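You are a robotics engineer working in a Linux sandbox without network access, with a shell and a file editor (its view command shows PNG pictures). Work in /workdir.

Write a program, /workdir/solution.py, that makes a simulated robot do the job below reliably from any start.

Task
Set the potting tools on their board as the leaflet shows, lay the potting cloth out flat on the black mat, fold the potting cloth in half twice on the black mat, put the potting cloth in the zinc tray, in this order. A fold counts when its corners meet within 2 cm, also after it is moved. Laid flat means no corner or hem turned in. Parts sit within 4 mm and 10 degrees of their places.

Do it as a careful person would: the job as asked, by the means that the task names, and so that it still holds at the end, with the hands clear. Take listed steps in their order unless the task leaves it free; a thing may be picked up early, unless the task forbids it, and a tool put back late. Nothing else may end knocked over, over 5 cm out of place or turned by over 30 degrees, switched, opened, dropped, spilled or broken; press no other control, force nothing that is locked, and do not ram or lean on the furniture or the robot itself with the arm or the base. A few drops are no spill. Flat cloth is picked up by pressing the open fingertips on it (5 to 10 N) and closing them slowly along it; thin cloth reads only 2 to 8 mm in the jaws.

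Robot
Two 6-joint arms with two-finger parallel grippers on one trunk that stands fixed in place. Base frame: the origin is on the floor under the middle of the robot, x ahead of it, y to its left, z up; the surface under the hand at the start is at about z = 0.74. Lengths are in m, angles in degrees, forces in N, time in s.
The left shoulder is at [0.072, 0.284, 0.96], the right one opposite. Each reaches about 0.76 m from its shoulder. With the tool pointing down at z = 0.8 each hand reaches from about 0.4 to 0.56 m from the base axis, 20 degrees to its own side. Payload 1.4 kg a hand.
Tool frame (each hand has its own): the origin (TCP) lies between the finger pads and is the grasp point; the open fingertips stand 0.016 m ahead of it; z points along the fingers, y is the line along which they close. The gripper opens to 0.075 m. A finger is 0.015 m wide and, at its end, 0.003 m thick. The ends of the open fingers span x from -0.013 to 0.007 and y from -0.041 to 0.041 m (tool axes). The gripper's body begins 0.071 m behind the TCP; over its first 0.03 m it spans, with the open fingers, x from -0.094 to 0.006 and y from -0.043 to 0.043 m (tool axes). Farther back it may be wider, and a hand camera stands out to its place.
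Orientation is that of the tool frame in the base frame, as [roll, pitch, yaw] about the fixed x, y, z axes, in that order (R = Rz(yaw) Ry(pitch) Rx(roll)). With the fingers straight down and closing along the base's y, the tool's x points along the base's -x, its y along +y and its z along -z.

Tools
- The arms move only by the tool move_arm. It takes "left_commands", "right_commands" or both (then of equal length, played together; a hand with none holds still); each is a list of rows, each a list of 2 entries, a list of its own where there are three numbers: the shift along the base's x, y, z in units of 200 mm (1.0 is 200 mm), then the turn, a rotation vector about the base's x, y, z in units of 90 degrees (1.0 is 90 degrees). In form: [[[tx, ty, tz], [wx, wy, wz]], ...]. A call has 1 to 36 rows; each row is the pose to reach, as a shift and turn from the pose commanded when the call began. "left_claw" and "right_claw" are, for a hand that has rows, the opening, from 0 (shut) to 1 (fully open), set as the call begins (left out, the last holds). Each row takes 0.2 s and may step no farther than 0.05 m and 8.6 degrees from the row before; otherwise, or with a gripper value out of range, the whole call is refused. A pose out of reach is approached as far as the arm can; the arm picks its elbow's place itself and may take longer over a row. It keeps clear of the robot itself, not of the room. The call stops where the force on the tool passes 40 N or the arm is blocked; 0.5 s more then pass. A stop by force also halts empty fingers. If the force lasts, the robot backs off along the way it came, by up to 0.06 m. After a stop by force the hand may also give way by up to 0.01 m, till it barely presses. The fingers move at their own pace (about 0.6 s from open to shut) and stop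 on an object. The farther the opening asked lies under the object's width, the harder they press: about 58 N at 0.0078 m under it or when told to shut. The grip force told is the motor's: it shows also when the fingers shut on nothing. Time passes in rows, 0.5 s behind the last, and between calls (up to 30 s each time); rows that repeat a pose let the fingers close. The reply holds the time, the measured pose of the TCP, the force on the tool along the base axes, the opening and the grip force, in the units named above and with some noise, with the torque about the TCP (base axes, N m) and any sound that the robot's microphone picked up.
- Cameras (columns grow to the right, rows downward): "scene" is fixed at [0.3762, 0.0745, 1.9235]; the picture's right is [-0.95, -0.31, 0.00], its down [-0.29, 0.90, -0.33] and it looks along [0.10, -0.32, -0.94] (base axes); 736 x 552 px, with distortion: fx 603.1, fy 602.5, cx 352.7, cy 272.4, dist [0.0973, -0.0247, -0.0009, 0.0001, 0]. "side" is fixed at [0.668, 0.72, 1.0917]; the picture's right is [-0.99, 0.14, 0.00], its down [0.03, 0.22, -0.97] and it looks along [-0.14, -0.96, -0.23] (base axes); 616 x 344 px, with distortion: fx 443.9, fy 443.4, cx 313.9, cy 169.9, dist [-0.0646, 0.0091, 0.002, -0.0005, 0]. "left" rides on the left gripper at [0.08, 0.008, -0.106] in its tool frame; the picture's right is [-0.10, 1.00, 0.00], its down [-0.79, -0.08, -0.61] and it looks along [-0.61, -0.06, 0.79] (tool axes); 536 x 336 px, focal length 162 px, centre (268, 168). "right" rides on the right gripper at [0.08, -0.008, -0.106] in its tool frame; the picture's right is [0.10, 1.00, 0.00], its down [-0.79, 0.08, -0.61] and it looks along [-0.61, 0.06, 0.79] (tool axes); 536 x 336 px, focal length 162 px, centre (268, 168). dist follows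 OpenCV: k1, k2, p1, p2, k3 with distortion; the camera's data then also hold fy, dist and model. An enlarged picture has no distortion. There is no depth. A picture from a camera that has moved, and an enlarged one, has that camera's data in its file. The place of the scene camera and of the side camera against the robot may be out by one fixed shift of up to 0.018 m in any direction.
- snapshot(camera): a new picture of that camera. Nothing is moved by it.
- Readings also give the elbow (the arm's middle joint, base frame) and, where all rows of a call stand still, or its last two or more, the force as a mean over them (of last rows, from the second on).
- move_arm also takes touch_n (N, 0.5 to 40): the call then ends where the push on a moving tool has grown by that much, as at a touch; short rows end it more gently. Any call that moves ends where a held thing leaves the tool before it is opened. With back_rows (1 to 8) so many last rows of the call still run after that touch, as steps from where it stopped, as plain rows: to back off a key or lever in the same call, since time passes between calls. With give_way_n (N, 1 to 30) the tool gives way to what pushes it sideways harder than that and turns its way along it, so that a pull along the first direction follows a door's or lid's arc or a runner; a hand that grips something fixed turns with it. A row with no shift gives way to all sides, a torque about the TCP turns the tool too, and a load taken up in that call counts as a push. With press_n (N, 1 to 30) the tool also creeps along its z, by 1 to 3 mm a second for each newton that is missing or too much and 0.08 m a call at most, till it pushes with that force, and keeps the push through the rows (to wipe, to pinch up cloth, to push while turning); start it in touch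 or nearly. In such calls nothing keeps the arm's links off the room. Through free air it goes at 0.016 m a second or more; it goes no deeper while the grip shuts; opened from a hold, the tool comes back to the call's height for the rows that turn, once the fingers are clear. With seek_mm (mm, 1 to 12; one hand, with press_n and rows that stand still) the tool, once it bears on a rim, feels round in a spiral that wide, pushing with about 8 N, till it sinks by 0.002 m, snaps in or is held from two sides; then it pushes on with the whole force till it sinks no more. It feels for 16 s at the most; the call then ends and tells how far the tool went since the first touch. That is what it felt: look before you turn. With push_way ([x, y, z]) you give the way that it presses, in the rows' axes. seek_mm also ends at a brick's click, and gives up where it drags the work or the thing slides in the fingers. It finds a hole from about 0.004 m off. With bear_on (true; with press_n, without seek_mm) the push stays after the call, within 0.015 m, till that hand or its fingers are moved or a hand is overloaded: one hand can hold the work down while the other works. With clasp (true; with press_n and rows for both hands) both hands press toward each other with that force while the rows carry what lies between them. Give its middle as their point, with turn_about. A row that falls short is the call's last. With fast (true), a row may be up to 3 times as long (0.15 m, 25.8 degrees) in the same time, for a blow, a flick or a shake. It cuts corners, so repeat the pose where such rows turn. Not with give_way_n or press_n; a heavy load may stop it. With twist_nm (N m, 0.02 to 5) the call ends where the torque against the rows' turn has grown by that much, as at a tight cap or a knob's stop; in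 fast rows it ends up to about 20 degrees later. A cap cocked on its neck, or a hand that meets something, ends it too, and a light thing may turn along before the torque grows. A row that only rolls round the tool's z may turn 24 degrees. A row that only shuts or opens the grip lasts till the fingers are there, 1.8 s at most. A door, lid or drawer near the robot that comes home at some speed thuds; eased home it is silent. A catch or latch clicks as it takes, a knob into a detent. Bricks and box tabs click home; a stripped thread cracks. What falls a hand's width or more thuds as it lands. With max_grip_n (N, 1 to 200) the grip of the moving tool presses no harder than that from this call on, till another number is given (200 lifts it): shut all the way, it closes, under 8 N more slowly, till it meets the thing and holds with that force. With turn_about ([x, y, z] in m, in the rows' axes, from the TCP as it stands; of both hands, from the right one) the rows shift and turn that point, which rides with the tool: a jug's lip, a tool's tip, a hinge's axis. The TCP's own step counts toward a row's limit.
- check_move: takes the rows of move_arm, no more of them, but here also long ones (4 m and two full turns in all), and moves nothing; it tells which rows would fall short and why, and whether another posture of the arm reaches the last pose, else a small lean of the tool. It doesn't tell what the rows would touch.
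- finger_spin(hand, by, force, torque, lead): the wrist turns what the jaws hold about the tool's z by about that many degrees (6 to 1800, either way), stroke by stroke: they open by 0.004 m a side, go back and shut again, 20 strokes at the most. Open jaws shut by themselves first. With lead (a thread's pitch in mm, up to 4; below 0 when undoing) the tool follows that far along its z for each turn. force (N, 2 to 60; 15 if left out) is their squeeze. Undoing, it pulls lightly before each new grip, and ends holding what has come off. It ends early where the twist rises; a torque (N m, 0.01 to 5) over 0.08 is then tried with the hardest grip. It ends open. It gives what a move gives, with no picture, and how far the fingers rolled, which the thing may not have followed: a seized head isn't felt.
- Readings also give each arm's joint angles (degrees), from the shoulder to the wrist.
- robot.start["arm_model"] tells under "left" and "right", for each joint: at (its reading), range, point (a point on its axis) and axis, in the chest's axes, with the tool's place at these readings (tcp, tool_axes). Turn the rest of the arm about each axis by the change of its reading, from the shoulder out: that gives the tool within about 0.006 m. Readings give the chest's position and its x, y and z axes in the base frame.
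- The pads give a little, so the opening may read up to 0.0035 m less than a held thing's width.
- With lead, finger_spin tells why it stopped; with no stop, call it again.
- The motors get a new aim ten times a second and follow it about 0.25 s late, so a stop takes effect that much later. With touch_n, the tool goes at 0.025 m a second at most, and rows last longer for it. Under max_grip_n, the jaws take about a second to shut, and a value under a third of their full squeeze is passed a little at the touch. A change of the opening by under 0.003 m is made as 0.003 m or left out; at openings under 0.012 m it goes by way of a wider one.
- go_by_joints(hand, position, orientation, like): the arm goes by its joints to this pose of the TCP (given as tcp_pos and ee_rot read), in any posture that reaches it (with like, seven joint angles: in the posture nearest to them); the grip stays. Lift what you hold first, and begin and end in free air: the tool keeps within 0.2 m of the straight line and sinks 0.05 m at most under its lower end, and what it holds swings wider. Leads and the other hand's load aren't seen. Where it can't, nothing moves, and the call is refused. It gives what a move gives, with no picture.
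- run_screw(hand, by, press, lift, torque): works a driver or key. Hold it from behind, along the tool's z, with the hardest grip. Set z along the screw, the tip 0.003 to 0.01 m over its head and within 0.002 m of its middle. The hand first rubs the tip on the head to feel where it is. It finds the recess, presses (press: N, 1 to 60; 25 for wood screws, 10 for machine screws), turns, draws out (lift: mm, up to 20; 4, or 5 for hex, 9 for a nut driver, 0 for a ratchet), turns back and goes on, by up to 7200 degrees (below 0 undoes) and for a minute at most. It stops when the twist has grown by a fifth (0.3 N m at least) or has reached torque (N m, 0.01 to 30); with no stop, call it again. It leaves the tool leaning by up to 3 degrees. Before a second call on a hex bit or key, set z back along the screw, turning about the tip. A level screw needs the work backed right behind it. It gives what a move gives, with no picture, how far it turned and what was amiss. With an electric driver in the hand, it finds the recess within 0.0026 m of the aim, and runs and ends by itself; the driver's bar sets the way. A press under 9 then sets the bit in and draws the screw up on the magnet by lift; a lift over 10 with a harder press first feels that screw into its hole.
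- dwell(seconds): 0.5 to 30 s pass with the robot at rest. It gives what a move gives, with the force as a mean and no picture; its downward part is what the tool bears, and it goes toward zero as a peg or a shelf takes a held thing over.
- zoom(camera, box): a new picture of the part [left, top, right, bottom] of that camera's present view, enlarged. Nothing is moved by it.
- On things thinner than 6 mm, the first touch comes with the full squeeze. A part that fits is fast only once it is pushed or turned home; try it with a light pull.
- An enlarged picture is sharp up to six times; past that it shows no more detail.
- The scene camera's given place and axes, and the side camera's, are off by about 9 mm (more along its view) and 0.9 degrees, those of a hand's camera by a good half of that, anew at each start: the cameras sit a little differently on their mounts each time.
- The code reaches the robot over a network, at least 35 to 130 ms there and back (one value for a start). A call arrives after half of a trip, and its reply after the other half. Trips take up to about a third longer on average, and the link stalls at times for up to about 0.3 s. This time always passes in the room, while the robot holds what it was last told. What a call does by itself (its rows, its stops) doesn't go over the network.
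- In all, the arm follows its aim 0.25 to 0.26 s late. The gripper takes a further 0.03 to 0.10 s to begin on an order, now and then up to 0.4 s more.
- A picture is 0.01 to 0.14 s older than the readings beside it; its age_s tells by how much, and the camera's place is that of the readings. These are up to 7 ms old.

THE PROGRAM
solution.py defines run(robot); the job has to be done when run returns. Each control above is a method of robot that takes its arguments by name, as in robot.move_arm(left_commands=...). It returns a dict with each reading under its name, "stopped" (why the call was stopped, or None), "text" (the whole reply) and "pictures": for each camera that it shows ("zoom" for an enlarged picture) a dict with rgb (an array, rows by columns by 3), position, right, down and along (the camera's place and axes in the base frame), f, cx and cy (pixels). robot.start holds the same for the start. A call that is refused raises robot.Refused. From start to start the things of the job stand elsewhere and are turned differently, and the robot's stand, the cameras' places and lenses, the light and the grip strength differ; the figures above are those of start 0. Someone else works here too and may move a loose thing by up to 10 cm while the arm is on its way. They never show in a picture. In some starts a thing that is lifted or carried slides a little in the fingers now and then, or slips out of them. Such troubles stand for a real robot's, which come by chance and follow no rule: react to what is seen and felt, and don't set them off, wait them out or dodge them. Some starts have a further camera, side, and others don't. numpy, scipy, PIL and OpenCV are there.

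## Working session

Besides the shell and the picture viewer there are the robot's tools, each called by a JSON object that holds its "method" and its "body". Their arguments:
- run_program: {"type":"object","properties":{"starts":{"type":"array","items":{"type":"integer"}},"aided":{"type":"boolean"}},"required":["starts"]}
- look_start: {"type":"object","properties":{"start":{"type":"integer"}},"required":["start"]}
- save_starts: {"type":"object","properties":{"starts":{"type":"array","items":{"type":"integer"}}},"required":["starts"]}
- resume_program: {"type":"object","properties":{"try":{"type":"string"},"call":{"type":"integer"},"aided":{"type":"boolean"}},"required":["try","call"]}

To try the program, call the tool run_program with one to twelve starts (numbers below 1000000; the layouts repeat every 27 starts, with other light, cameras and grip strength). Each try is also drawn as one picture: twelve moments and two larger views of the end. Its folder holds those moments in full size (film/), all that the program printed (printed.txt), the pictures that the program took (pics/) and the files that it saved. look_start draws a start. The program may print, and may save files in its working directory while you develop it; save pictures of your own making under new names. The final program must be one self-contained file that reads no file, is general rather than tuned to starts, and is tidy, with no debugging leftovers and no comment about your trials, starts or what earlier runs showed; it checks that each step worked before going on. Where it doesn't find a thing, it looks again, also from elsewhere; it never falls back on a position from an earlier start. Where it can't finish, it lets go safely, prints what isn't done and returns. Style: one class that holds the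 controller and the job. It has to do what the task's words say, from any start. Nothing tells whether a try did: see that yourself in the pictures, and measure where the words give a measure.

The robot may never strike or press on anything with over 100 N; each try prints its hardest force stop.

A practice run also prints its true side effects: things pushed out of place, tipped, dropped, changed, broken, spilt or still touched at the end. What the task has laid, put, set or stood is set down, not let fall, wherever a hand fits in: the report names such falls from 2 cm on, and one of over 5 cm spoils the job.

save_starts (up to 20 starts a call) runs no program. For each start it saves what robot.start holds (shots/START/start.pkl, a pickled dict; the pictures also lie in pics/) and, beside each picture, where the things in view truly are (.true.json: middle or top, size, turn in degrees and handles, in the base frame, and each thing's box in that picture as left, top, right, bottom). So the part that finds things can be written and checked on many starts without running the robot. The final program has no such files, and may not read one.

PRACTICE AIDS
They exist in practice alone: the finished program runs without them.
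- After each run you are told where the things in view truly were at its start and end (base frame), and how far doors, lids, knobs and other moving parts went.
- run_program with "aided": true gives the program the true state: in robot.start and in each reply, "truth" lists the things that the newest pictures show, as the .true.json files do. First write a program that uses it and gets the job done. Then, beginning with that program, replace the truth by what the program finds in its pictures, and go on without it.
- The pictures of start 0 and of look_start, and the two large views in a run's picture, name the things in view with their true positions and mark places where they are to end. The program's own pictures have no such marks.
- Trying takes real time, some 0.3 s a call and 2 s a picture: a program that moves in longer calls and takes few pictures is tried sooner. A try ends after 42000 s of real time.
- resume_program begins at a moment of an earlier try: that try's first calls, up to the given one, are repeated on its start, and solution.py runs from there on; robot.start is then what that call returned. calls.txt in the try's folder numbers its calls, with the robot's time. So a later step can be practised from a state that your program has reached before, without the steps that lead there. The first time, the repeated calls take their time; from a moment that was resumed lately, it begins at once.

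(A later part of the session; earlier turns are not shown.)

```bash
cd /workdir && cat > tmp/c101.py <<'E'
import numpy as np
C={236:[[0.475, -0.28, 0.747], [0.487, -0.277, 0.764], [0.489, -0.265, 0.752], [0.493, -0.267, 0.747]],
237:[[0.394, -0.098, 0.746], [0.396, -0.105, 0.745], [0.398, -0.109, 0.75], [0.401, -0.095, 0.747]],
238:[[0.456, -0.187, 0.747], [0.461, -0.187, 0.753], [0.466, -0.18, 0.753], [0.467, -0.181, 0.751]],
239:[[0.448, -0.26, 0.747], [0.451, -0.263, 0.745], [0.449, -0.265, 0.749], [0.469, -0.279, 0.748]],
240:[[0.373, -0.197, 0.747], [0.374, -0.196, 0.745], [0.367, -0.205, 0.745], [0.372, -0.202, 0.749]],
241:[[0.578, -0.067, 0.745], [0.583, -0.064, 0.746], [0.587, -0.066, 0.75], [0.582, -0.07, 0.753]],
242:[[0.408, -0.327, 0.745], [0.417, -0.335, 0.763], [0.417, -0.321, 0.751], [0.417, -0.319, 0.745]],
243:[[0.216, -0.613, 0.746], [0.223, -0.612, 0.747], [0.215, -0.618, 0.752], [0.212, -0.617, 0.745]],
244:[[0.452, -0.206, 0.745], [0.46, -0.2, 0.751], [0.458, -0.201, 0.753], [0.458, -0.205, 0.759]],
245:[[0.499, -0.13, 0.748], [0.496, -0.135, 0.747], [0.492, -0.136, 0.751], [0.507, -0.131, 0.749]],
246:[[0.443, -0.097, 0.754], [0.45, -0.093, 0.754], [0.444, -0.102, 0.757], [0.447, -0.101, 0.747]],
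247:[[0.584, -0.13, 0.748], [0.59, -0.127, 0.75], [0.58, -0.129, 0.755], [0.58, -0.13, 0.747]]}
for k,c in C.items():
    c=np.array(c)*1e3;d=np.linalg.norm(c[:,None]-c,axis=2);p=np.linalg.norm(c[:,None,:2]-c[:,:2],axis=2)
    print(k,'3D %.1f plan %.1f'%(d.max(),p.max()),'adj3D',np.round([d[i,(i+1)%4] for i in range(4)],0),'adjplan',np.round([p[i,(i+1)%4] for i in range(4)],0))
E
python tmp/c101.py; cat src/q_fold.py | grep -v '# DEV$'
```

```text
236 3D 22.2 plan 22.2 adj3D [21. 17.  7. 22.] adjplan [12. 12.  4. 22.]
237 3D 14.6 plan 14.3 adj3D [ 7.  7. 15.  8.] adjplan [ 7.  4. 14.  8.]
238 3D 13.6 plan 12.5 adj3D [ 8.  9.  2. 13.] adjplan [ 5.  9.  1. 13.]
239 3D 28.3 plan 28.3 adj3D [ 5.  5. 24. 28.] adjplan [ 4.  3. 24. 28.]
240 3D 11.4 plan 11.4 adj3D [ 2. 11.  7.  5.] adjplan [ 1. 11.  6.  5.]
241 3D 10.3 plan 9.1 adj3D [6. 6. 7. 9.] adjplan [6. 4. 6. 5.]
242 3D 24.1 plan 16.0 adj3D [22. 18.  6. 12.] adjplan [12. 14.  2. 12.]
243 3D 12.2 plan 12.1 adj3D [ 7. 11.  8.  6.] adjplan [ 7. 10.  3.  6.]
244 3D 15.3 plan 10.0 adj3D [12.  3.  7. 15.] adjplan [10.  2.  4.  6.]
245 3D 15.9 plan 15.8 adj3D [ 6.  6. 16.  8.] adjplan [ 6.  4. 16.  8.]
246 3D 11.2 plan 10.8 adj3D [ 8. 11. 10.  9.] adjplan [ 8. 11.  3.  6.]
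247 3D 11.4 plan 10.4 adj3D [ 7. 11.  8.  4.] adjplan [ 7. 10.  1.  4.]

    # ------------------------------------------------------------ folding

    def footprint_costs(self, ground, middles, u, half):
        """How unfit the mat is for a rectangle of cloth at these middles, with its first half size along u."""
        shape = box_grid((0, 0), half, 0.02)[:, :2] @ np.array([u, across(u)])
        return map_value(ground, ground.cost, np.asarray(middles)[..., None, :] + shape).mean(-1)

    def crease_grips(self, view, corners, sides, insets):
        """The ways for two hands to pinch a crease that runs from the middle of one of these sides to the opposite one."""
        halves, grips = (corners + np.roll(corners, -1, 0)) / 2, []
        for k in sides:
            u = unit(halves[k] - halves[k - 2])
            left, right = inset_point(view, halves[k], -u, insets[k]), inset_point(view, halves[k - 2], u, insets[k - 2])
            poses, cost = self.pinch_pair({"left": left, "right": right}, dict.fromkeys(HANDS, heading(across(u))), FOLD_GAP)
            grips.append(NS(u=u, middle=(left + right) / 2, reach=norm(left - right) / 2, poses=poses, cost=cost, inner={}))
        return [grip for grip in grips if grip.cost < 50]

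    def first_grips(self, view):
        return self.crease_grips(view, hem_corners(view), range(4), [HEM_INSET] * 4)

    def strip_grips(self, view, strip):
        """The ways to pinch the strip across its middle, each with the inner pinch that the hand at the open edge makes first."""
        grips, rest = self.crease_grips(view, strip.corners, (0, 2), (HEM_INSET, 0.0, RIDGE_INSET, 0.0)), RIDGE_INSET - OPEN_INSET
        for grip in grips:
            hand = min(HANDS, key=lambda h: SIDE[h] * grip.u @ strip.facing)
            grip.inner, grip.middle, grip.reach = {hand: grip.poses[hand]}, grip.middle + SIDE[hand] * grip.u * rest / 2, grip.reach + rest / 2
            T, cost = self.pinch_options(hand, grip.middle + SIDE[hand] * grip.u * grip.reach, heading(across(grip.u)), RIDGE_GAP, 0.0)
            cost += (50 * (T[:, :3, 1] @ grip.poses[hand][:3, 1] < 0)
                     + 2 * crowding(self.arms_apart({hand: T, OTHER[hand]: grip.poses[OTHER[hand]][None]}, FOLD_GAP)))
            grip.poses[hand], grip.cost = T[cost.argmin()], 0.3 * grip.cost + cost.min()
        return [grip for grip in grips if grip.cost < 50]

    def fold_places(self, grips, run, sequel):
        """Where cloth that hangs from its crease may be laid after such a run, best first; sequel(way) rates the way that the crease comes to face."""
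        ground, middles, places = self.ground_costs(), box_grid(self.mat[:2, 3], (0.14, 0.14), 0.014)[:, :2], []
        for grip, side in itertools.product(grips, (1, -1)):
            way, width = side * across(grip.u), grip.reach + HEM_INSET + 0.01
            cost = (grip.cost + sequel(way) + 8 * self.footprint_costs(ground, middles, grip.u, (width, HALF_SIDE / 2 + 0.015))
                    + 0.15 * self.footprint_costs(ground, middles - way * (run - 0.1), grip.u, (width, 0.02)) + np.linalg.norm(middles - grip.middle, axis=1))
            for h in HANDS:
                end = middles + SIDE[h] * grip.u * grip.reach + way * (HALF_SIDE / 2 - RIDGE)
                last, first = (np.linalg.norm(p - SHOULDER[h][:2], axis=1) for p in (end, end - way * (run - 0.02)))
                cost = cost + (8 * np.maximum(last - 0.5, 0) + 8 * np.maximum(first - 0.6, 0) + 8 * np.maximum(0.26 - np.minimum(last, first), 0)
                               + 15 * np.maximum(0.06 - map_value(ground, ground.room, end), 0))
            places += [NS(cost=float(cost[k]), grip=grip, way=way, middle=middles[k]) for k in np.argsort(cost)[[0, 8, 30, 80]]]
        return sorted(places, key=lambda place: place.cost)

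    def plan_folds(self, grips, route, sequel, closed=(0, 0)):
        """Ways to lift the cloth by its crease and lay it down along a route, with its closed edge the higher one; best first."""
        found, (backs, heights, tilts, slants) = [], np.array([(0, HALF_SIDE + 0.032, 0, 0), *route]).T
        for place in self.fold_places(grips, backs[1], sequel):
            grip = place.grip
            middles = np.c_[place.middle + np.outer(HALF_SIDE / 2 - RIDGE - backs, place.way), MAT_Z + heights]
            middles[0, :2] = grip.middle
            arms = grip.reach * np.c_[np.outer(np.cos(slants), grip.u), np.sin(slants) * np.sign(grip.u @ closed)]
            turns = [turn(tilt * lift_to(across(place.way), 0.0)) for tilt in tilts]
            place.plans, effort = self.plan_routes(grip.poses, {h: middles + SIDE[h] * arms for h in HANDS},
                                                   {h: [R @ grip.poses[h][:3, :3] for R in turns] for h in HANDS}, creased=True)
            place.cost += 0.2 * effort
            found += [place] if effort < 50 else []
            if len(found) == 6:
                break
        return sorted(found, key=lambda place: place.cost)

    def to_tray(self):
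        return unit(self.tray[:2, 3] - self.mat[:2, 3])

    def hover_for(self, grip):
        for hand, T in grip.poses.items():
            if norm(self.where(hand) - shifted(T, 0.06 * UP)) > 0.1:
                self.travel(hand, shifted(T, 0.06 * UP), FOLD_GAP, still=2)

    def corner_rise(self, corners, k):
        """How high a corner stands: seen at a slant from the nearer hand, it juts out over the hem that runs across the view."""
        hand = min(HANDS, key=lambda h: norm(self.tip(h)[:2] - corners[k]))
        sight = lift_to(corners[k], MAT_Z) - (self.where(hand) @ MOUNT[hand])[:3, 3]
        hem, out = sorted((unit(corners[k] - corners[k - i]) for i in (1, 3)), key=lambda u: u @ sight[:2])
        near = self.look_at_cloth(hand, corners[k] - 0.04 * hem - 0.015 * out, 0.08)
        if near is None:
            return 0.0
        along, beyond = np.array([-hem, out]) @ (near.outline[plan_sample(near, near.unknown, near.outline[None])[0] == 0] - corners[k]).T
        tip, rest = along < 0.035, (along > 0.045) & (beyond > -0.03)
        if min(tip.sum(), rest.sum()) < 10:
            return 0.0
        return (beyond[tip].max() - np.median(beyond[rest])) / max(out @ sight[:2] / -sight[2] - 0.4, 0.4)

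    def first_folds(self, view):
        """Ways to make the first fold, best first. A corner that stands up is best drawn out flat in the lower layer, where it is held down."""
        corners, grips = hem_corners(view), self.first_grips(view)
        self.hover_for(min(grips, key=lambda grip: grip.cost))
        rises = np.array([self.corner_rise(corners, k) for k in range(4)])
        for route in (DRAWN_FOLD, FIRST_FOLD) if rises.max() > 0.003 else (FIRST_FOLD,):
            yield from self.plan_folds(grips, route, lambda way: 150 * np.clip(rises - 0.007, 0, 0.02) @ ((corners - view.middle) @ way < 0)
                                       - 0.2 * way @ self.to_tray())

    def second_folds(self, view, strip):
        return self.plan_folds(self.strip_grips(view, strip), SECOND_FOLD,
                               lambda way: 0.5 * way[0] - 0.3 * unit(way + strip.facing) @ self.to_tray(), strip.facing)

    def strip_places(self, middles, yaws, margin):
        """The best few of these middles for the strip's second fold, for each of the ways that it may face; with their costs."""
        ground, places = self.ground_costs(), []
        reach = np.max([np.linalg.norm(middles - SHOULDER[h][:2], axis=1) for h in HANDS], 0)
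        for facing in map(direction, yaws):
            cost = (6 * self.footprint_costs(ground, middles, facing, (HALF_SIDE / 2 + 0.01, HALF_SIDE + 0.01))
                    - 0.3 * facing @ self.to_tray() + 1.5 * facing[0] ** 2 + 4 * max(facing[0] + 0.05, 0) + 5 * np.maximum(reach - 0.46, 0))
            for k in np.argsort(cost)[:25:8]:
                points = middles[k] + np.outer([HALF_SIDE / 2 - HEM_INSET, RIDGE_INSET - HALF_SIDE / 2 + margin], facing)
                grip = 0.6 * min(self.pinch_pair(dict(zip(HANDS, points[::s])), dict.fromkeys(HANDS, heading(across(facing))), FOLD_GAP)[1] for s in (1, -1))
                places.append(NS(cost=cost[k] + grip, middle=middles[k], yaw=heading(facing), grip=grip))
        return sorted(places, key=lambda place: place.cost)

    def steer_strip(self, strip, places):
        """Draws the strip by a corner, as the first of the strokes that bring it at the least cost to a good one of these places."""
        ground, counts = self.ground_costs(), (17, 17, 49)
        origin, steps = np.r_[self.mat[:2, 3] - 0.16, heading(strip.facing) - 2.4], np.array([0.02, 0.02, 0.1])
        states = np.vstack([origin + steps * np.indices(counts).reshape(3, -1).T, [*strip.middle, heading(strip.facing)]])
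        points = placed(np.array([flat_pose(x, y, 0.0, yaw) for x, y, yaw in states]), box_grid((0, 0), (HALF_SIDE / 2, HALF_SIDE), 0.06))
        lying = 0.1 * map_value(ground, ground.cost, points).mean(1) + 2.5 * np.maximum(0.02 - map_value(ground, ground.free, points).min(1), 0)
        amiss = np.min([0.15 * place.cost + 2 * np.maximum(np.abs(wrap(states[:, 2] - place.yaw)) - 0.05, 0)
                        + 4 * np.maximum(np.linalg.norm(states[:, :2] - place.middle, axis=1) - 0.02, 0)
                        for place in places if place.cost < places[0].cost + 0.5], 0)
        *tips, after = strip_pulls(states)
        reach = np.min([np.max([np.linalg.norm(p[..., :2] - SHOULDER[h][:2], axis=2) for p in tips], 0) for h in HANDS], 0)
        effort = 0.04 + np.interp(reach, [0.58, 0.62, 0.64], [0, 0.03, 3])
        effort += sum(map_value(ground, 3 * np.maximum(0.03 - ground.room, 0) + 0.03 * ground.cost, p) for p in tips)
        cells, value = np.moveaxis((after - origin) / steps, 2, 0), lying + amiss
        for _ in range(7):
            ratings = effort + ndimage.map_coordinates(value[:-1].reshape(counts), cells, order=1, mode="nearest")
            value = lying + np.minimum(amiss, ratings.min(1))
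        return any(self.draw_cloth(tips[0][-1, k, :2], (tips[1] - tips[0])[-1, k, :2]) for k in np.argsort(ratings[-1])[:25])

    def arrange_strip(self, closed):
        """Turns and straightens the strip until both hands can take it across its middle; gives the view and the strip, or None."""
        places = self.strip_places(box_grid(self.mat[:2, 3], (0.14, 0.14), 0.014)[:, :2], heading(closed) + np.radians(range(-120, 121, 10)), 0.004)
        for attempt in range(16):
            view = self.cloth_in_sight()
            strip = view and oblong(view, closed)
            if not strip or not 0.4 < view.share < 0.56:
                return None
            closed, short = strip.facing, CLOTH_SIDE + 0.003 - strip.sides[[0, 2]]
            here, best = self.strip_places(strip.middle[None], [heading(closed)], 0.0)[0], places[0]
            flaw = max(*short, *strip.ragged[[0, 2]], 0.7 * strip.skew)
            if attempt == 15 and flaw < 0.02:
                return view, strip
            if flaw < 0.035 and (here.grip > best.grip + 1.2 or here.cost > best.cost + 0.7 + 0.03 * max(attempt - 5, 0) ** 2):
                self.steer_strip(strip, places)
            elif flaw > 0.008 + 0.0004 * attempt:
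                k = 2 * int(short.argmax())
                ends = sorted(((k, k + 1), (k + 1, k)), key=lambda e: (strip.corners[e[0]] - strip.corners[e[1]]) @ (strip.middle - best.middle))
                any(self.draw_cloth(strip.corners[i] + 0.04 * unit(strip.middle - strip.corners[i]) + 0.01 * unit(strip.corners[3 - i] - strip.corners[i]),
                                    (0.015 + flaw) * unit(strip.corners[i] - strip.corners[other])) for i, other in ends)
            else:
                return view, strip
        return None

    def grip_ridge(self, hand, T):
        """Brings the parted fingers, clear of the mat, to a pose astride a ridge of cloth and shuts them; tells whether they hold two layers."""
        self.follow({hand: [shifted(T, 0.001 * UP)]}, 0.015)
        self.settle(hand, T, 0.002, 2)
        self.work_jaws([hand], 0, 2, max_grip_n=25)
        return TWO_LAYERS < self.gap(hand) < WAD

    def raise_ridge(self, grip):
        """Pinches the strip at its closed edge, where alone a pinch raises both layers; tells whether the hand holds it."""
        hand, = set(HANDS) - set(grip.inner)
        held = self.pinch({hand: grip.poses[hand]}, FOLD_GAP, 0.03, 0.003)
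        if not held:
            self.let_go([hand], FOLD_GAP)
        return held

    def follow_ridge(self, grip):
        """Takes the raised ridge with the other hand and follows it outward to the open edge; tells whether that hand holds both layers."""
        (hand, T), = grip.inner.items()
        first = OTHER[hand]
        self.follow({hand: [shifted(T, 0.045 * UP)]}, claws={hand: RIDGE_GAP})
        self.settle(hand, shifted(T, 0.045 * UP), 0.002, 2)
        if not self.grip_ridge(hand, shifted(T, 0.005 * UP)):
            lifted = self.where(first)
            self.follow({first: [lifted, shifted(lifted, 0.025 * UP)], hand: [shifted(T, 0.005 * UP)] * 2}, 0.01, claws={hand: RIDGE_GAP})
            self.grip_ridge(hand, shifted(T, 0.003 * UP))
            self.follow({first: [lifted]}, 0.015)
        if self.gap(hand) < TWO_LAYERS:
            return False
        self.follow({hand: [shifted(T, 0.03 * UP), shifted(T, 0.01 * UP)]}, 0.015)
        self.work_jaws([hand], 0.022)
        return self.grip_ridge(hand, shifted(grip.poses[hand], 0.007 * UP))

    def shift_under(self, hand, view, T):
        """Takes a hand over a pinching pose; gives how far the cloth lies there from where a view showed it, or None."""
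        self.follow({hand: [shifted(T, 0.06 * UP)]}, still=2)
        return self.cloth_shift(hand, view, apply(T, FINGERTIP)[:2])

    def aim_fold(self, view, places):
        """Takes the hands over the crease for the first passable place and aims them by their own cameras; gives that place, or None."""
        for place in places:
            grip = place.grip
            self.hover_for(grip)
            if self.passable({h: [T, *place.plans[h]] for h, T in grip.poses.items()}):
                inner, shifts = ({h: self.shift_under(h, view, T) for h, T in poses.items()} for poses in (grip.inner, grip.poses))
                if any(shift is None for shift in shifts.values()):
                    break
                grip.poses = {h: shifted(T, lift_to(shifts[h], 0.0)) for h, T in grip.poses.items()}
                shifts.update({h: shift for h, shift in inner.items() if shift is not None and norm(shift - shifts[h]) < 0.007})
                grip.inner = {h: shifted(T, lift_to(shifts[h], 0.0)) for h, T in grip.inner.items()}
                return place
        return None

    def fold(self, place, held):
        """Lifts the cloth, if both hands hold its crease, and lays it at a place; tells whether they held it all the way."""
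        if not held or max(map(self.gap, HANDS)) > WAD:
            self.let_go(HANDS, FOLD_GAP)
            return False
        held = not self.follow(place.plans, 0.03, free=False) and all(map(self.holds_cloth, HANDS))
        self.release_crease(HANDS)
        return held

    def release_crease(self, hands):
        """Opens a little and draws the fingers back off the crease."""
        if max(self.tip(h)[2] for h in hands) > MAT_Z + 0.03:
            return self.put_down()
        self.work_jaws(hands, 0.016)
        back = {h: shifted(self.where(h), 0.004 * UP - 0.035 * self.where(h)[:3, 2]) for h in hands}
        return self.follow({h: [T, shifted(T, 0.05 * UP)] for h, T in back.items()}, 0.02, still=0)

    def fold_once(self):
        """Lays the cloth out flat and folds it in half; gives the way that the crease faces, or None."""
        for _ in range(4):
            view = self.lay_flat()
            if view is None:
                break
            place = self.aim_fold(view, self.first_folds(view))
            if place and self.fold(place, self.pinch(place.grip.poses, FOLD_GAP, 0.012, 0.003)):
                return place.way
        return None

    def fold_again(self, closed):
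        """Folds the strip, whose crease faces this way, in half; gives the ways that both creases face, or None.

        A ridge that was raised in vain has shifted one layer on the other, so there is no second one."""
        for _ in range(3):
            view, strip = self.arrange_strip(closed) or (None, None)
            if strip is None:
                break
            closed, place = strip.facing, self.aim_fold(view, self.second_folds(view, strip))
            if place and self.raise_ridge(place.grip):
                return (closed, place.way) if self.fold(place, self.follow_ridge(place.grip)) else None
        return None

    # ------------------------------------------------------------ taking the folded cloth to the tray

    def aim_packet(self, creases):
        """Turns the folded cloth until its closed corner points at the tray; gives how it lies then, or None if it is not folded."""
        for attempt in range(5):
            packet = folded_packet(self.cloth_in_sight(), creases)
            if packet is None:
                break
            swing = wrap(heading(self.tray[:2, 3] - packet.middle) - heading(sum(packet.creases)))
            if abs(swing) < 0.3 or attempt == 4:
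                break
            swing = next((s for s in np.clip(swing, -1.4, 1.4) * np.array([1, 0.6, 0.3]) if self.draw_cloth(packet.middle, np.zeros(2), s, WIDE_GAP)), 0.0)
            creases = turned(packet.creases, 0.55 * swing)
        return packet

    def plan_tow(self, point, inward, by):
        """How one hand, tilted toward the folded cloth, takes its crease at a point and tows it, low, over the rim into the tray.

        Where the tray is far off, the hand turns on the way and keeps to the tray's near side."""
        best = NS(cost=math.inf)
        for swing, tilt, hand in itertools.product((0.0, 0.3, -0.3, 0.6, -0.6), (0.7, 0.45, 0.15), HANDS):
            end = point + by - 0.05 * abs(swing) * unit(point + by - SHOULDER[hand][:2])
            route = [*lift_to([point + 0.04 * unit(by), end - 0.03 * unit(by)], MAT_Z + TOW_HEIGHT), lift_to(end, TRAY_Z + 0.009)]
            poses, costs = self.pinch_options(hand, point, heading(inward), TOW_GAP, 0.0, [pose(p=0.03 * UP - 0.03 * tilt * inward)],
                                              MAT_Z + 0.005 + 0.01 * tilt, tilt * np.cross(inward, UP))
            costs += 6 * abs(swing) + 7 * (0.7 - tilt) + 50 * (lowest(poses, TOW_GAP, 0.025) < MAT_Z + 0.006)
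            for half in np.split(np.arange(len(poses)), 2):
                k = half[costs[half].argmin()]
                if costs[k] < min(best.cost, 50):
                    axes = [turn(s * swing * UP) @ poses[k, :3, :3] for s in (0, 1, 1)]
                    plans, cost = self.plan_routes({hand: poses[k]}, {hand: route}, {hand: axes}, creased=True)
                    if cost < 50 and costs[k] + 0.2 * cost < best.cost:
                        best = NS(cost=costs[k] + 0.2 * cost, hand=hand, pose=poses[k], plans=plans, run=0.025 * tilt, swing=swing)
        return best

    def scoop(self, hand, T, inward, run):
        """Slides the parted fingers this far inward round a crease and shuts them: higher if they stick on the mat, deeper if they miss a layer."""
        for least in (0.004, 0.0035, TWO_LAYERS):
            before = shifted(T, -run * inward)
            self.work_jaws([hand], TOW_GAP)
            if any(self.follow({hand: [station]}, step) or self.settle(hand, station, 0.002, 2) > 0.012
                   for station, step in ((shifted(before, 0.025 * UP), 0.02), (before, 0.012), (T, 0.005))):
                T = shifted(T, 0.003 * UP)
                continue
            self.work_jaws([hand], 0, 2, max_grip_n=25)
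            if self.gap(hand) > WAD:
                self.settle(hand, shifted(T, 0.003 * UP), 0.001, 2)
                self.work_jaws([hand], 0, 2, max_grip_n=25)
            if self.gap(hand) > least:
                break
            T = shifted(T, 0.005 * inward - (0.002 if self.gap(hand) < TWO_LAYERS else 0.0005) * UP)

    def tow(self, packet, aside, attempt):
        """Takes the folded cloth this far from its closed corner and tows it into the tray; gives the ways that its creases face then, or None.

        The first attempts leave off sooner where the hand's camera or the jaws raise a doubt."""
        k = int((packet.corners[1] - packet.corners[0]) @ packet.creases[0] > 0)
        apex, along, back = packet.corners[k], packet.corners[1 - k] - packet.corners[k], packet.corners[3 - k] - packet.corners[k]
        point = apex + unit(back) * np.clip(norm(back) - HALF_SIDE + RIDGE - 0.008, 0.004, 0.012) + aside * unit(along)
        by, inward = self.tray[:2, 3] - packet.middle, lift_to(unit(across(along) * (across(along) @ back)), 0.0)
        plan = self.plan_tow(point, inward, by + 0.015 * unit(by))
        if plan.cost >= 50:
            self.draw_cloth(apex + 0.07 * unit(packet.middle - apex), 0.09 * unit(unit(by) * (norm(by) > 0.4) + 0.5 * unit(-apex)), gap=RIDGE_GAP)
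            return None
        hand = plan.hand
        self.travel(hand, shifted(plan.pose, 0.05 * UP), RIDGE_GAP, still=2)
        shift = self.cloth_shift(hand, packet.view, point)
        if shift is None and attempt == 0:
            return None
        self.scoop(hand, plan.pose if shift is None else shifted(plan.pose, lift_to(shift / 2, 0.0)), inward, plan.run)
        if not (TWO_LAYERS if attempt < 4 else ONE_LAYER) < self.gap(hand) < WAD:
            self.let_go([hand], RIDGE_GAP)
            return None
        self.follow(plan.plans, 0.025, free=False)
        held = self.holds_cloth(hand)
        self.release_crease([hand])
        return turned(packet.creases, plan.swing * held)

    def settle_in_tray(self, creases):
        """Slides the folded cloth off the tray's rim, square into its middle; gives how it lies once it is inside, or None."""
        for attempt in range(4):
            self.park()
            self.track_furniture(self.picture("scene"))
            packet = folded_packet(self.look_at_cloth("scene", self.tray[:2, 3], 0.3), creases)
            if packet is None:
                break
            margin = (TRAY_HALF - np.abs(apply(inverse(self.tray), lift_to(packet.view.outline, TRAY_Z))[:, :2])).min()
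            if margin > (0.026, 0.016, 0.008, 0.004)[attempt]:
                return packet
            if attempt == 3 or norm(packet.middle - self.tray[:2, 3]) > 0.11:
                break
            swing = 0.8 * ((heading(self.tray[:, 0]) - heading(packet.facing) + math.pi / 4) % (math.pi / 2) - math.pi / 4)
            self.draw_cloth(packet.middle, self.tray[:2, 3] - packet.middle, swing, WIDE_GAP, TRAY_Z + 0.002)
            creases = turned(packet.creases, 0.55 * swing)
        return None

    def stow_cloth(self, creases, slip):
        """Brings the folded cloth, whose creases face these ways, into the tray; tells whether it lies there with no more slip than this."""
        for attempt, aside in enumerate((0.03, 0.03, 0.03, 0.045, 0.06, 0.03, 0.045)):
            packet = self.aim_packet(creases)
            if packet is None or (attempt == 0 and packet.slip > slip):
                break
            creases = self.tow(packet, aside, attempt)
            stowed, creases = creases and self.settle_in_tray(creases), creases or packet.creases
            if stowed:
                return stowed.slip <= slip
        return False
```

```bash
cd /workdir && cat src/r_job.py | grep -v '# DEV$'; for s in 236 239 242; do ls runs/101_start$s/pics | grep png | tail -12 | tr '\n' ' '; echo; done
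```

```text
    # ------------------------------------------------------------ the job

    def take_bearings(self):
        """Finds mat, board and tray, with the arms farther back if they hide them, and measures the arms against them; tells whether it could."""
        for parking, least in zip(PARKINGS[[0, 2, 3, 2, 0]], (0.75, 0.7, 0.6, 0.4, 0.4)):
            self.parking = dict.fromkeys(HANDS, parking)
            self.park()
            if self.survey(self.picture("scene"), least):
                self.parking = dict.fromkeys(HANDS, PARKED)
                self.park()
                self.calibrate()
                self.review()
                return True
        return False

    def fill_board(self):
        self.clear_board()
        return self.set_tools()

    def put_cloth_away(self):
        """Lays the cloth out, folds it twice and puts it in the tray; it begins anew where a step has not worked."""
        self.clear_tray()
        for slip in (0.0115, 0.013, 0.014, 0.015, 0.016):
            closed = self.fold_once()
            creases = None if closed is None else self.fold_again(closed)
            if creases is not None and self.stow_cloth(creases, slip):
                return True
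        return False

    def leave_off(self):
        """Sets down what the hands hold, opens them and takes them clear."""
        self.put_down()
        for hand in HANDS:
            if self.reading[hand + "_grip_force"] > 3 and self.gap(hand) > 0.03:
                self.carry({hand: [lift_to(self.tip(hand), MAT_Z + 0.035)]}, free=False)
                self.let_go([hand], FULL_GAP)
        self.park()

    def attempt(self, step):
        """Takes a step and tells whether it worked; after a refused call or a picture that makes no sense it is begun anew."""
        for count in range(3):
            try:
                if count:
                    self.leave_off()
                return step()
            except (self.robot.Refused, ValueError, IndexError, cv2.error) as trouble:
                print("Interrupted:", trouble)
        return False

    def perform(self):
        """Takes the steps in their order until one fails; gives those that are not done."""
        steps = {"finding mat, board and tray": self.take_bearings, "setting the tools on their board": self.fill_board,
                 "laying out and folding the cloth and putting it in the tray": self.put_cloth_away}
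        undone = list(itertools.dropwhile(lambda name: self.attempt(steps[name]), steps))
        if self.homes and not self.attempt(self.return_furniture):
            undone.append("putting board and tray back in their places")
        self.attempt(self.leave_off)
        return undone
930_zoom.png 944_scene.png 945_zoom.png 956_scene.png 957_zoom.png 968_scene.png 969_zoom.png 982_scene.png 983_zoom.png 994_scene.png 995_zoom.png 996_zoom.png 
922_zoom.png 923_zoom.png 926_zoom.png 928_zoom.png 949_scene.png 950_zoom.png 962_scene.png 963_zoom.png 978_scene.png 979_zoom.png 990_scene.png 991_zoom.png 
922_zoom.png 934_scene.png 935_zoom.png 947_scene.png 948_zoom.png 959_scene.png 960_zoom.png 971_scene.png 972_zoom.png 973_zoom.png 984_zoom.png 987_zoom.png 
```

```bash
cd /workdir && cat pm.py; grep -n "^def folded_packet" -A45 src/e_cloth_vision.py | grep -v '# DEV$'; for s in 236 239 242; do ls runs/101_start$s/pics | grep png | sort -n | tail -14 | tr '\n' ' '; echo; ls runs/101_start$s runs/101_start$s/film | tr '\n' ' '; echo; done; sed -n 1,45p src/e_cloth_vision.py
```

```text
import sys,glob
from PIL import Image,ImageDraw
d,a,b,cols,w=sys.argv[1],*map(int,sys.argv[2:6])
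fs=sorted([(int(f.split('/')[-1].split('_')[0]),f) for f in glob.glob(d+'/pics/*.png')]);fs=[x for x in fs if a<=x[0]<=b]
h=int(w*.8);im=Image.new('RGB',(w*cols,h*((len(fs)+cols-1)//cols)))
for i,(n,f) in enumerate(fs):
    p=Image.open(f).convert('RGB');p.thumbnail((w,h));ImageDraw.Draw(p).text((3,3),str(n),fill=(255,255,0));im.paste(p,(w*(i%cols),h*(i//cols)))
im.save('tmp/m.png');print(len(fs))
263:def folded_packet(view, creases):
264-    """The cloth folded in four, with the ways that its creases face and how far its layers have slipped; None if it is not so folded."""
265-    if view is None or not 0.19 < view.share < 0.32:
266-        return None
267-    packet = oblong(view, creases[1])
268-    packet.view, packet.creases = view, (across(packet.facing) * np.sign(across(packet.facing) @ creases[0]), packet.facing)
269-    short = top_shortfall(view, packet.corners, (packet.corners @ sum(packet.creases)).argmin())
270-    packet.slip = max(norm(np.maximum(short - 0.004, 0)), packet.sides.max() - HALF_SIDE - 0.009)
271-    return packet
1299_zoom.png 1322_scene.png 1323_zoom.png 1336_scene.png 1337_zoom.png 1348_scene.png 1349_zoom.png 1351_zoom.png 1371_scene.png 1372_zoom.png 1385_scene.png 1386_zoom.png 1388_scene.png 1406_scene.png 
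runs/101_start236: calls.txt film film.png pics printed.txt solution.py  runs/101_start236/film: 00_0s.png 01_240s.png 02_560s.png 03_961s.png 04_1295s.png 05_1480s.png 06_1747s.png 07_1903s.png 08_2036s.png 09_2182s.png 10_2271s.png 11_2323s.png 
1012_zoom.png 1036_scene.png 1037_zoom.png 1047_scene.png 1048_zoom.png 1059_scene.png 1060_zoom.png 1062_zoom.png 1081_scene.png 1082_zoom.png 1095_scene.png 1096_zoom.png 1098_scene.png 1111_scene.png 
runs/101_start239: calls.txt film film.png pics printed.txt solution.py  runs/101_start239/film: 00_0s.png 01_87s.png 02_203s.png 03_493s.png 04_682s.png 05_927s.png 06_1133s.png 07_1312s.png 08_1382s.png 09_1543s.png 10_1694s.png 11_1735s.png 
1277_zoom.png 1288_scene.png 1289_zoom.png 1299_scene.png 1300_zoom.png 1310_scene.png 1311_zoom.png 1313_zoom.png 1334_scene.png 1335_zoom.png 1346_scene.png 1347_zoom.png 1349_scene.png 1363_scene.png 
runs/101_start242: calls.txt film film.png pics printed.txt solution.py  runs/101_start242/film: 00_0s.png 01_213s.png 02_571s.png 03_1040s.png 04_1305s.png 05_1507s.png 06_1749s.png 07_1900s.png 08_1992s.png 09_2139s.png 10_2220s.png 11_2262s.png 


# ---------------------------------------------------------------- seeing the cloth

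CLOTH_SIDE = 0.376
STRIPE_PERIOD, STRIPE_WIDTH = 0.0463, 0.003
STRIPE_INSETS = np.arange(-0.006, 0.0101, 0.002)
PLAN_STEP, SPOT_STEP = 0.001, 0.006
PINCH_GAP, FOLD_GAP, STROKE_GAP, HEM_INSET = 0.045, 0.05, 0.02, 0.014
OPEN_INSET, RIDGE_INSET, RIDGE_GAP = 0.022, 0.082, 0.036
FLAT_FLAW = 0.007
# The time on the clock after which the cloth is not spread anew.
PATIENCE = 6500
# What a pinch is worth at so much from a corner. It leaves a lasting crease, which curls a corner that is too near.
CORNER_WORTH = ((0.03, 0.044, 0.052, 0.072, 0.085, 0.11), (-2.0, 0.0, 0.9, 1.0, 0.3, 0.0))
HALF_SIDE, RIDGE, EASY_REACH = CLOTH_SIDE / 2, 0.024, 0.52
TOW_HEIGHT, TOW_GAP, PINCH_FORCE, WIDE_GAP = 0.035, 0.03, 7, 0.06
LEAFLET_FOOT, TABLE_END = (0.252, 0.11), 0.645
# What the jaws read at the least on a ridge of one layer of cloth and of two; more than the last is a crumpled wad.
ONE_LAYER, TWO_LAYERS, WAD = 0.001, 0.00285, 0.009
# How the fingertips land outspread cloth: how far from their last place and how high they are, how far each hand pulls outward, and
# how far the fingers are tilted ahead. Only when the cloth is taut does the hem in front of the hands come to lie forward.
LANDING = ((-0.09, 0.12, 0.02, 0.45), (-0.01, 0.07, 0.02, 0.45), (0.014, 0.05, 0.02, 0.45), (0.012, 0.03, 0.02, 0.45),
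           (0.0, 0.005, 0.02, 0.45), (0.0, 0.005, 0.0, 0.45))
# How the fingertips lay down cloth that hangs from a crease: how far from their last place and how high they are, how far the fingers
# are tilted toward the trailing cloth, and how the crease slants. A long drag draws out a curled corner that would else land turned under.
# Four layers fan out as they hang; a slanted drag gathers them.
FIRST_FOLD = ((0.24, 0.202, 0, 0), (0.22, 0.182, 0, 0), (0.14, 0.152, 0, 0), (0.105, 0.131, 0, 0), (0.065, 0.096, 0, 0),
              (0.02, 0.037, 0.8, 0), (0.0, 0.0095, 0.8, 0))
DRAWN_FOLD = ((0.325, 0.202, 0, 0), (0.315, 0.182, 0, 0), (0.16, 0.148, 0, 0), (0.09, 0.118, 0, 0), (0.055, 0.085, 0.1, 0),
              (0.02, 0.037, 0.8, 0), (0.0, 0.0095, 0.8, 0))
SECOND_FOLD = ((0.325, 0.208, 0.95, 0.24), (0.32, 0.188, 0.95, 0.24), (0.12, 0.141, 0.95, 0.24), (0.07, 0.094, 0.95, 0.17),
               (0.02, 0.035, 0.73, 0), (0.0, 0.01, 0.73, 0))


def across(v):
    """The level vector a quarter turn to the left."""
    v = np.asarray(v, float)
    return np.stack([-v[..., 1], v[..., 0]], -1)


def map_value(ground, layer, points):
    i = np.clip(np.round((np.asarray(points)[..., :2] - ground.origin) / 0.01).astype(int), 0, len(layer) - 1)
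    return layer[i[..., 0], i[..., 1]]
```

```bash
cd /workdir && cat > pz.py <<'E'
import sys,glob
from PIL import Image,ImageDraw
n,w=int(sys.argv[1]),int(sys.argv[2]);ds=sys.argv[3:]
h=int(w*.85);im=Image.new('RGB',(w*n,h*len(ds)))
for r,d in enumerate(ds):
    fs=sorted([(int(f.split('/')[-1].split('_')[0]),f) for f in glob.glob('runs/'+d+'/pics/*zoom.png')])[-n:]
    for i,(k,f) in enumerate(fs):
        p=Image.open(f).convert('RGB');p.thumbnail((w,h));ImageDraw.Draw(p).text((3,3),d+' '+str(k),fill=(255,255,0));im.paste(p,(w*i,h*r))
im.save('tmp/m.png')
E
python pz.py 5 400 101_start236 101_start239 101_start242 098_start228; grep -n "^def top_shortfall" -A28 src/e_cloth_vision.py
```

```text
254:def top_shortfall(view, corners, k):
255-    """How far the uppermost layer of folded cloth ends short of a corner of the outline, as its stripes show, along each side."""
256-    u, v = (unit(corners[k - i] - corners[k]) for i in (1, 3))
257-    ticks = 0.028 + np.linspace(0, 2 * STRIPE_PERIOD, 60, endpoint=False)
258-    red = np.minimum(plan_sample(view, view.red, corners[k] + ticks[:, None, None] * u + ticks[:, None] * v), 0.25)
259-    phases = np.angle(np.array([red.mean(1), red.mean(0)]) @ np.exp(2j * math.pi * ticks / STRIPE_PERIOD))
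260-    return (phases / (2 * math.pi) * STRIPE_PERIOD + 0.008) % STRIPE_PERIOD - 0.008
261-
262-
263-def folded_packet(view, creases):
264-    """The cloth folded in four, with the ways that its creases face and how far its layers have slipped; None if it is not so folded."""
265-    if view is None or not 0.19 < view.share < 0.32:
266-        return None
267-    packet = oblong(view, creases[1])
268-    packet.view, packet.creases = view, (across(packet.facing) * np.sign(across(packet.facing) @ creases[0]), packet.facing)
269-    short = top_shortfall(view, packet.corners, (packet.corners @ sum(packet.creases)).argmin())
270-    packet.slip = max(norm(np.maximum(short - 0.004, 0)), packet.sides.max() - HALF_SIDE - 0.009)
271-    return packet
```

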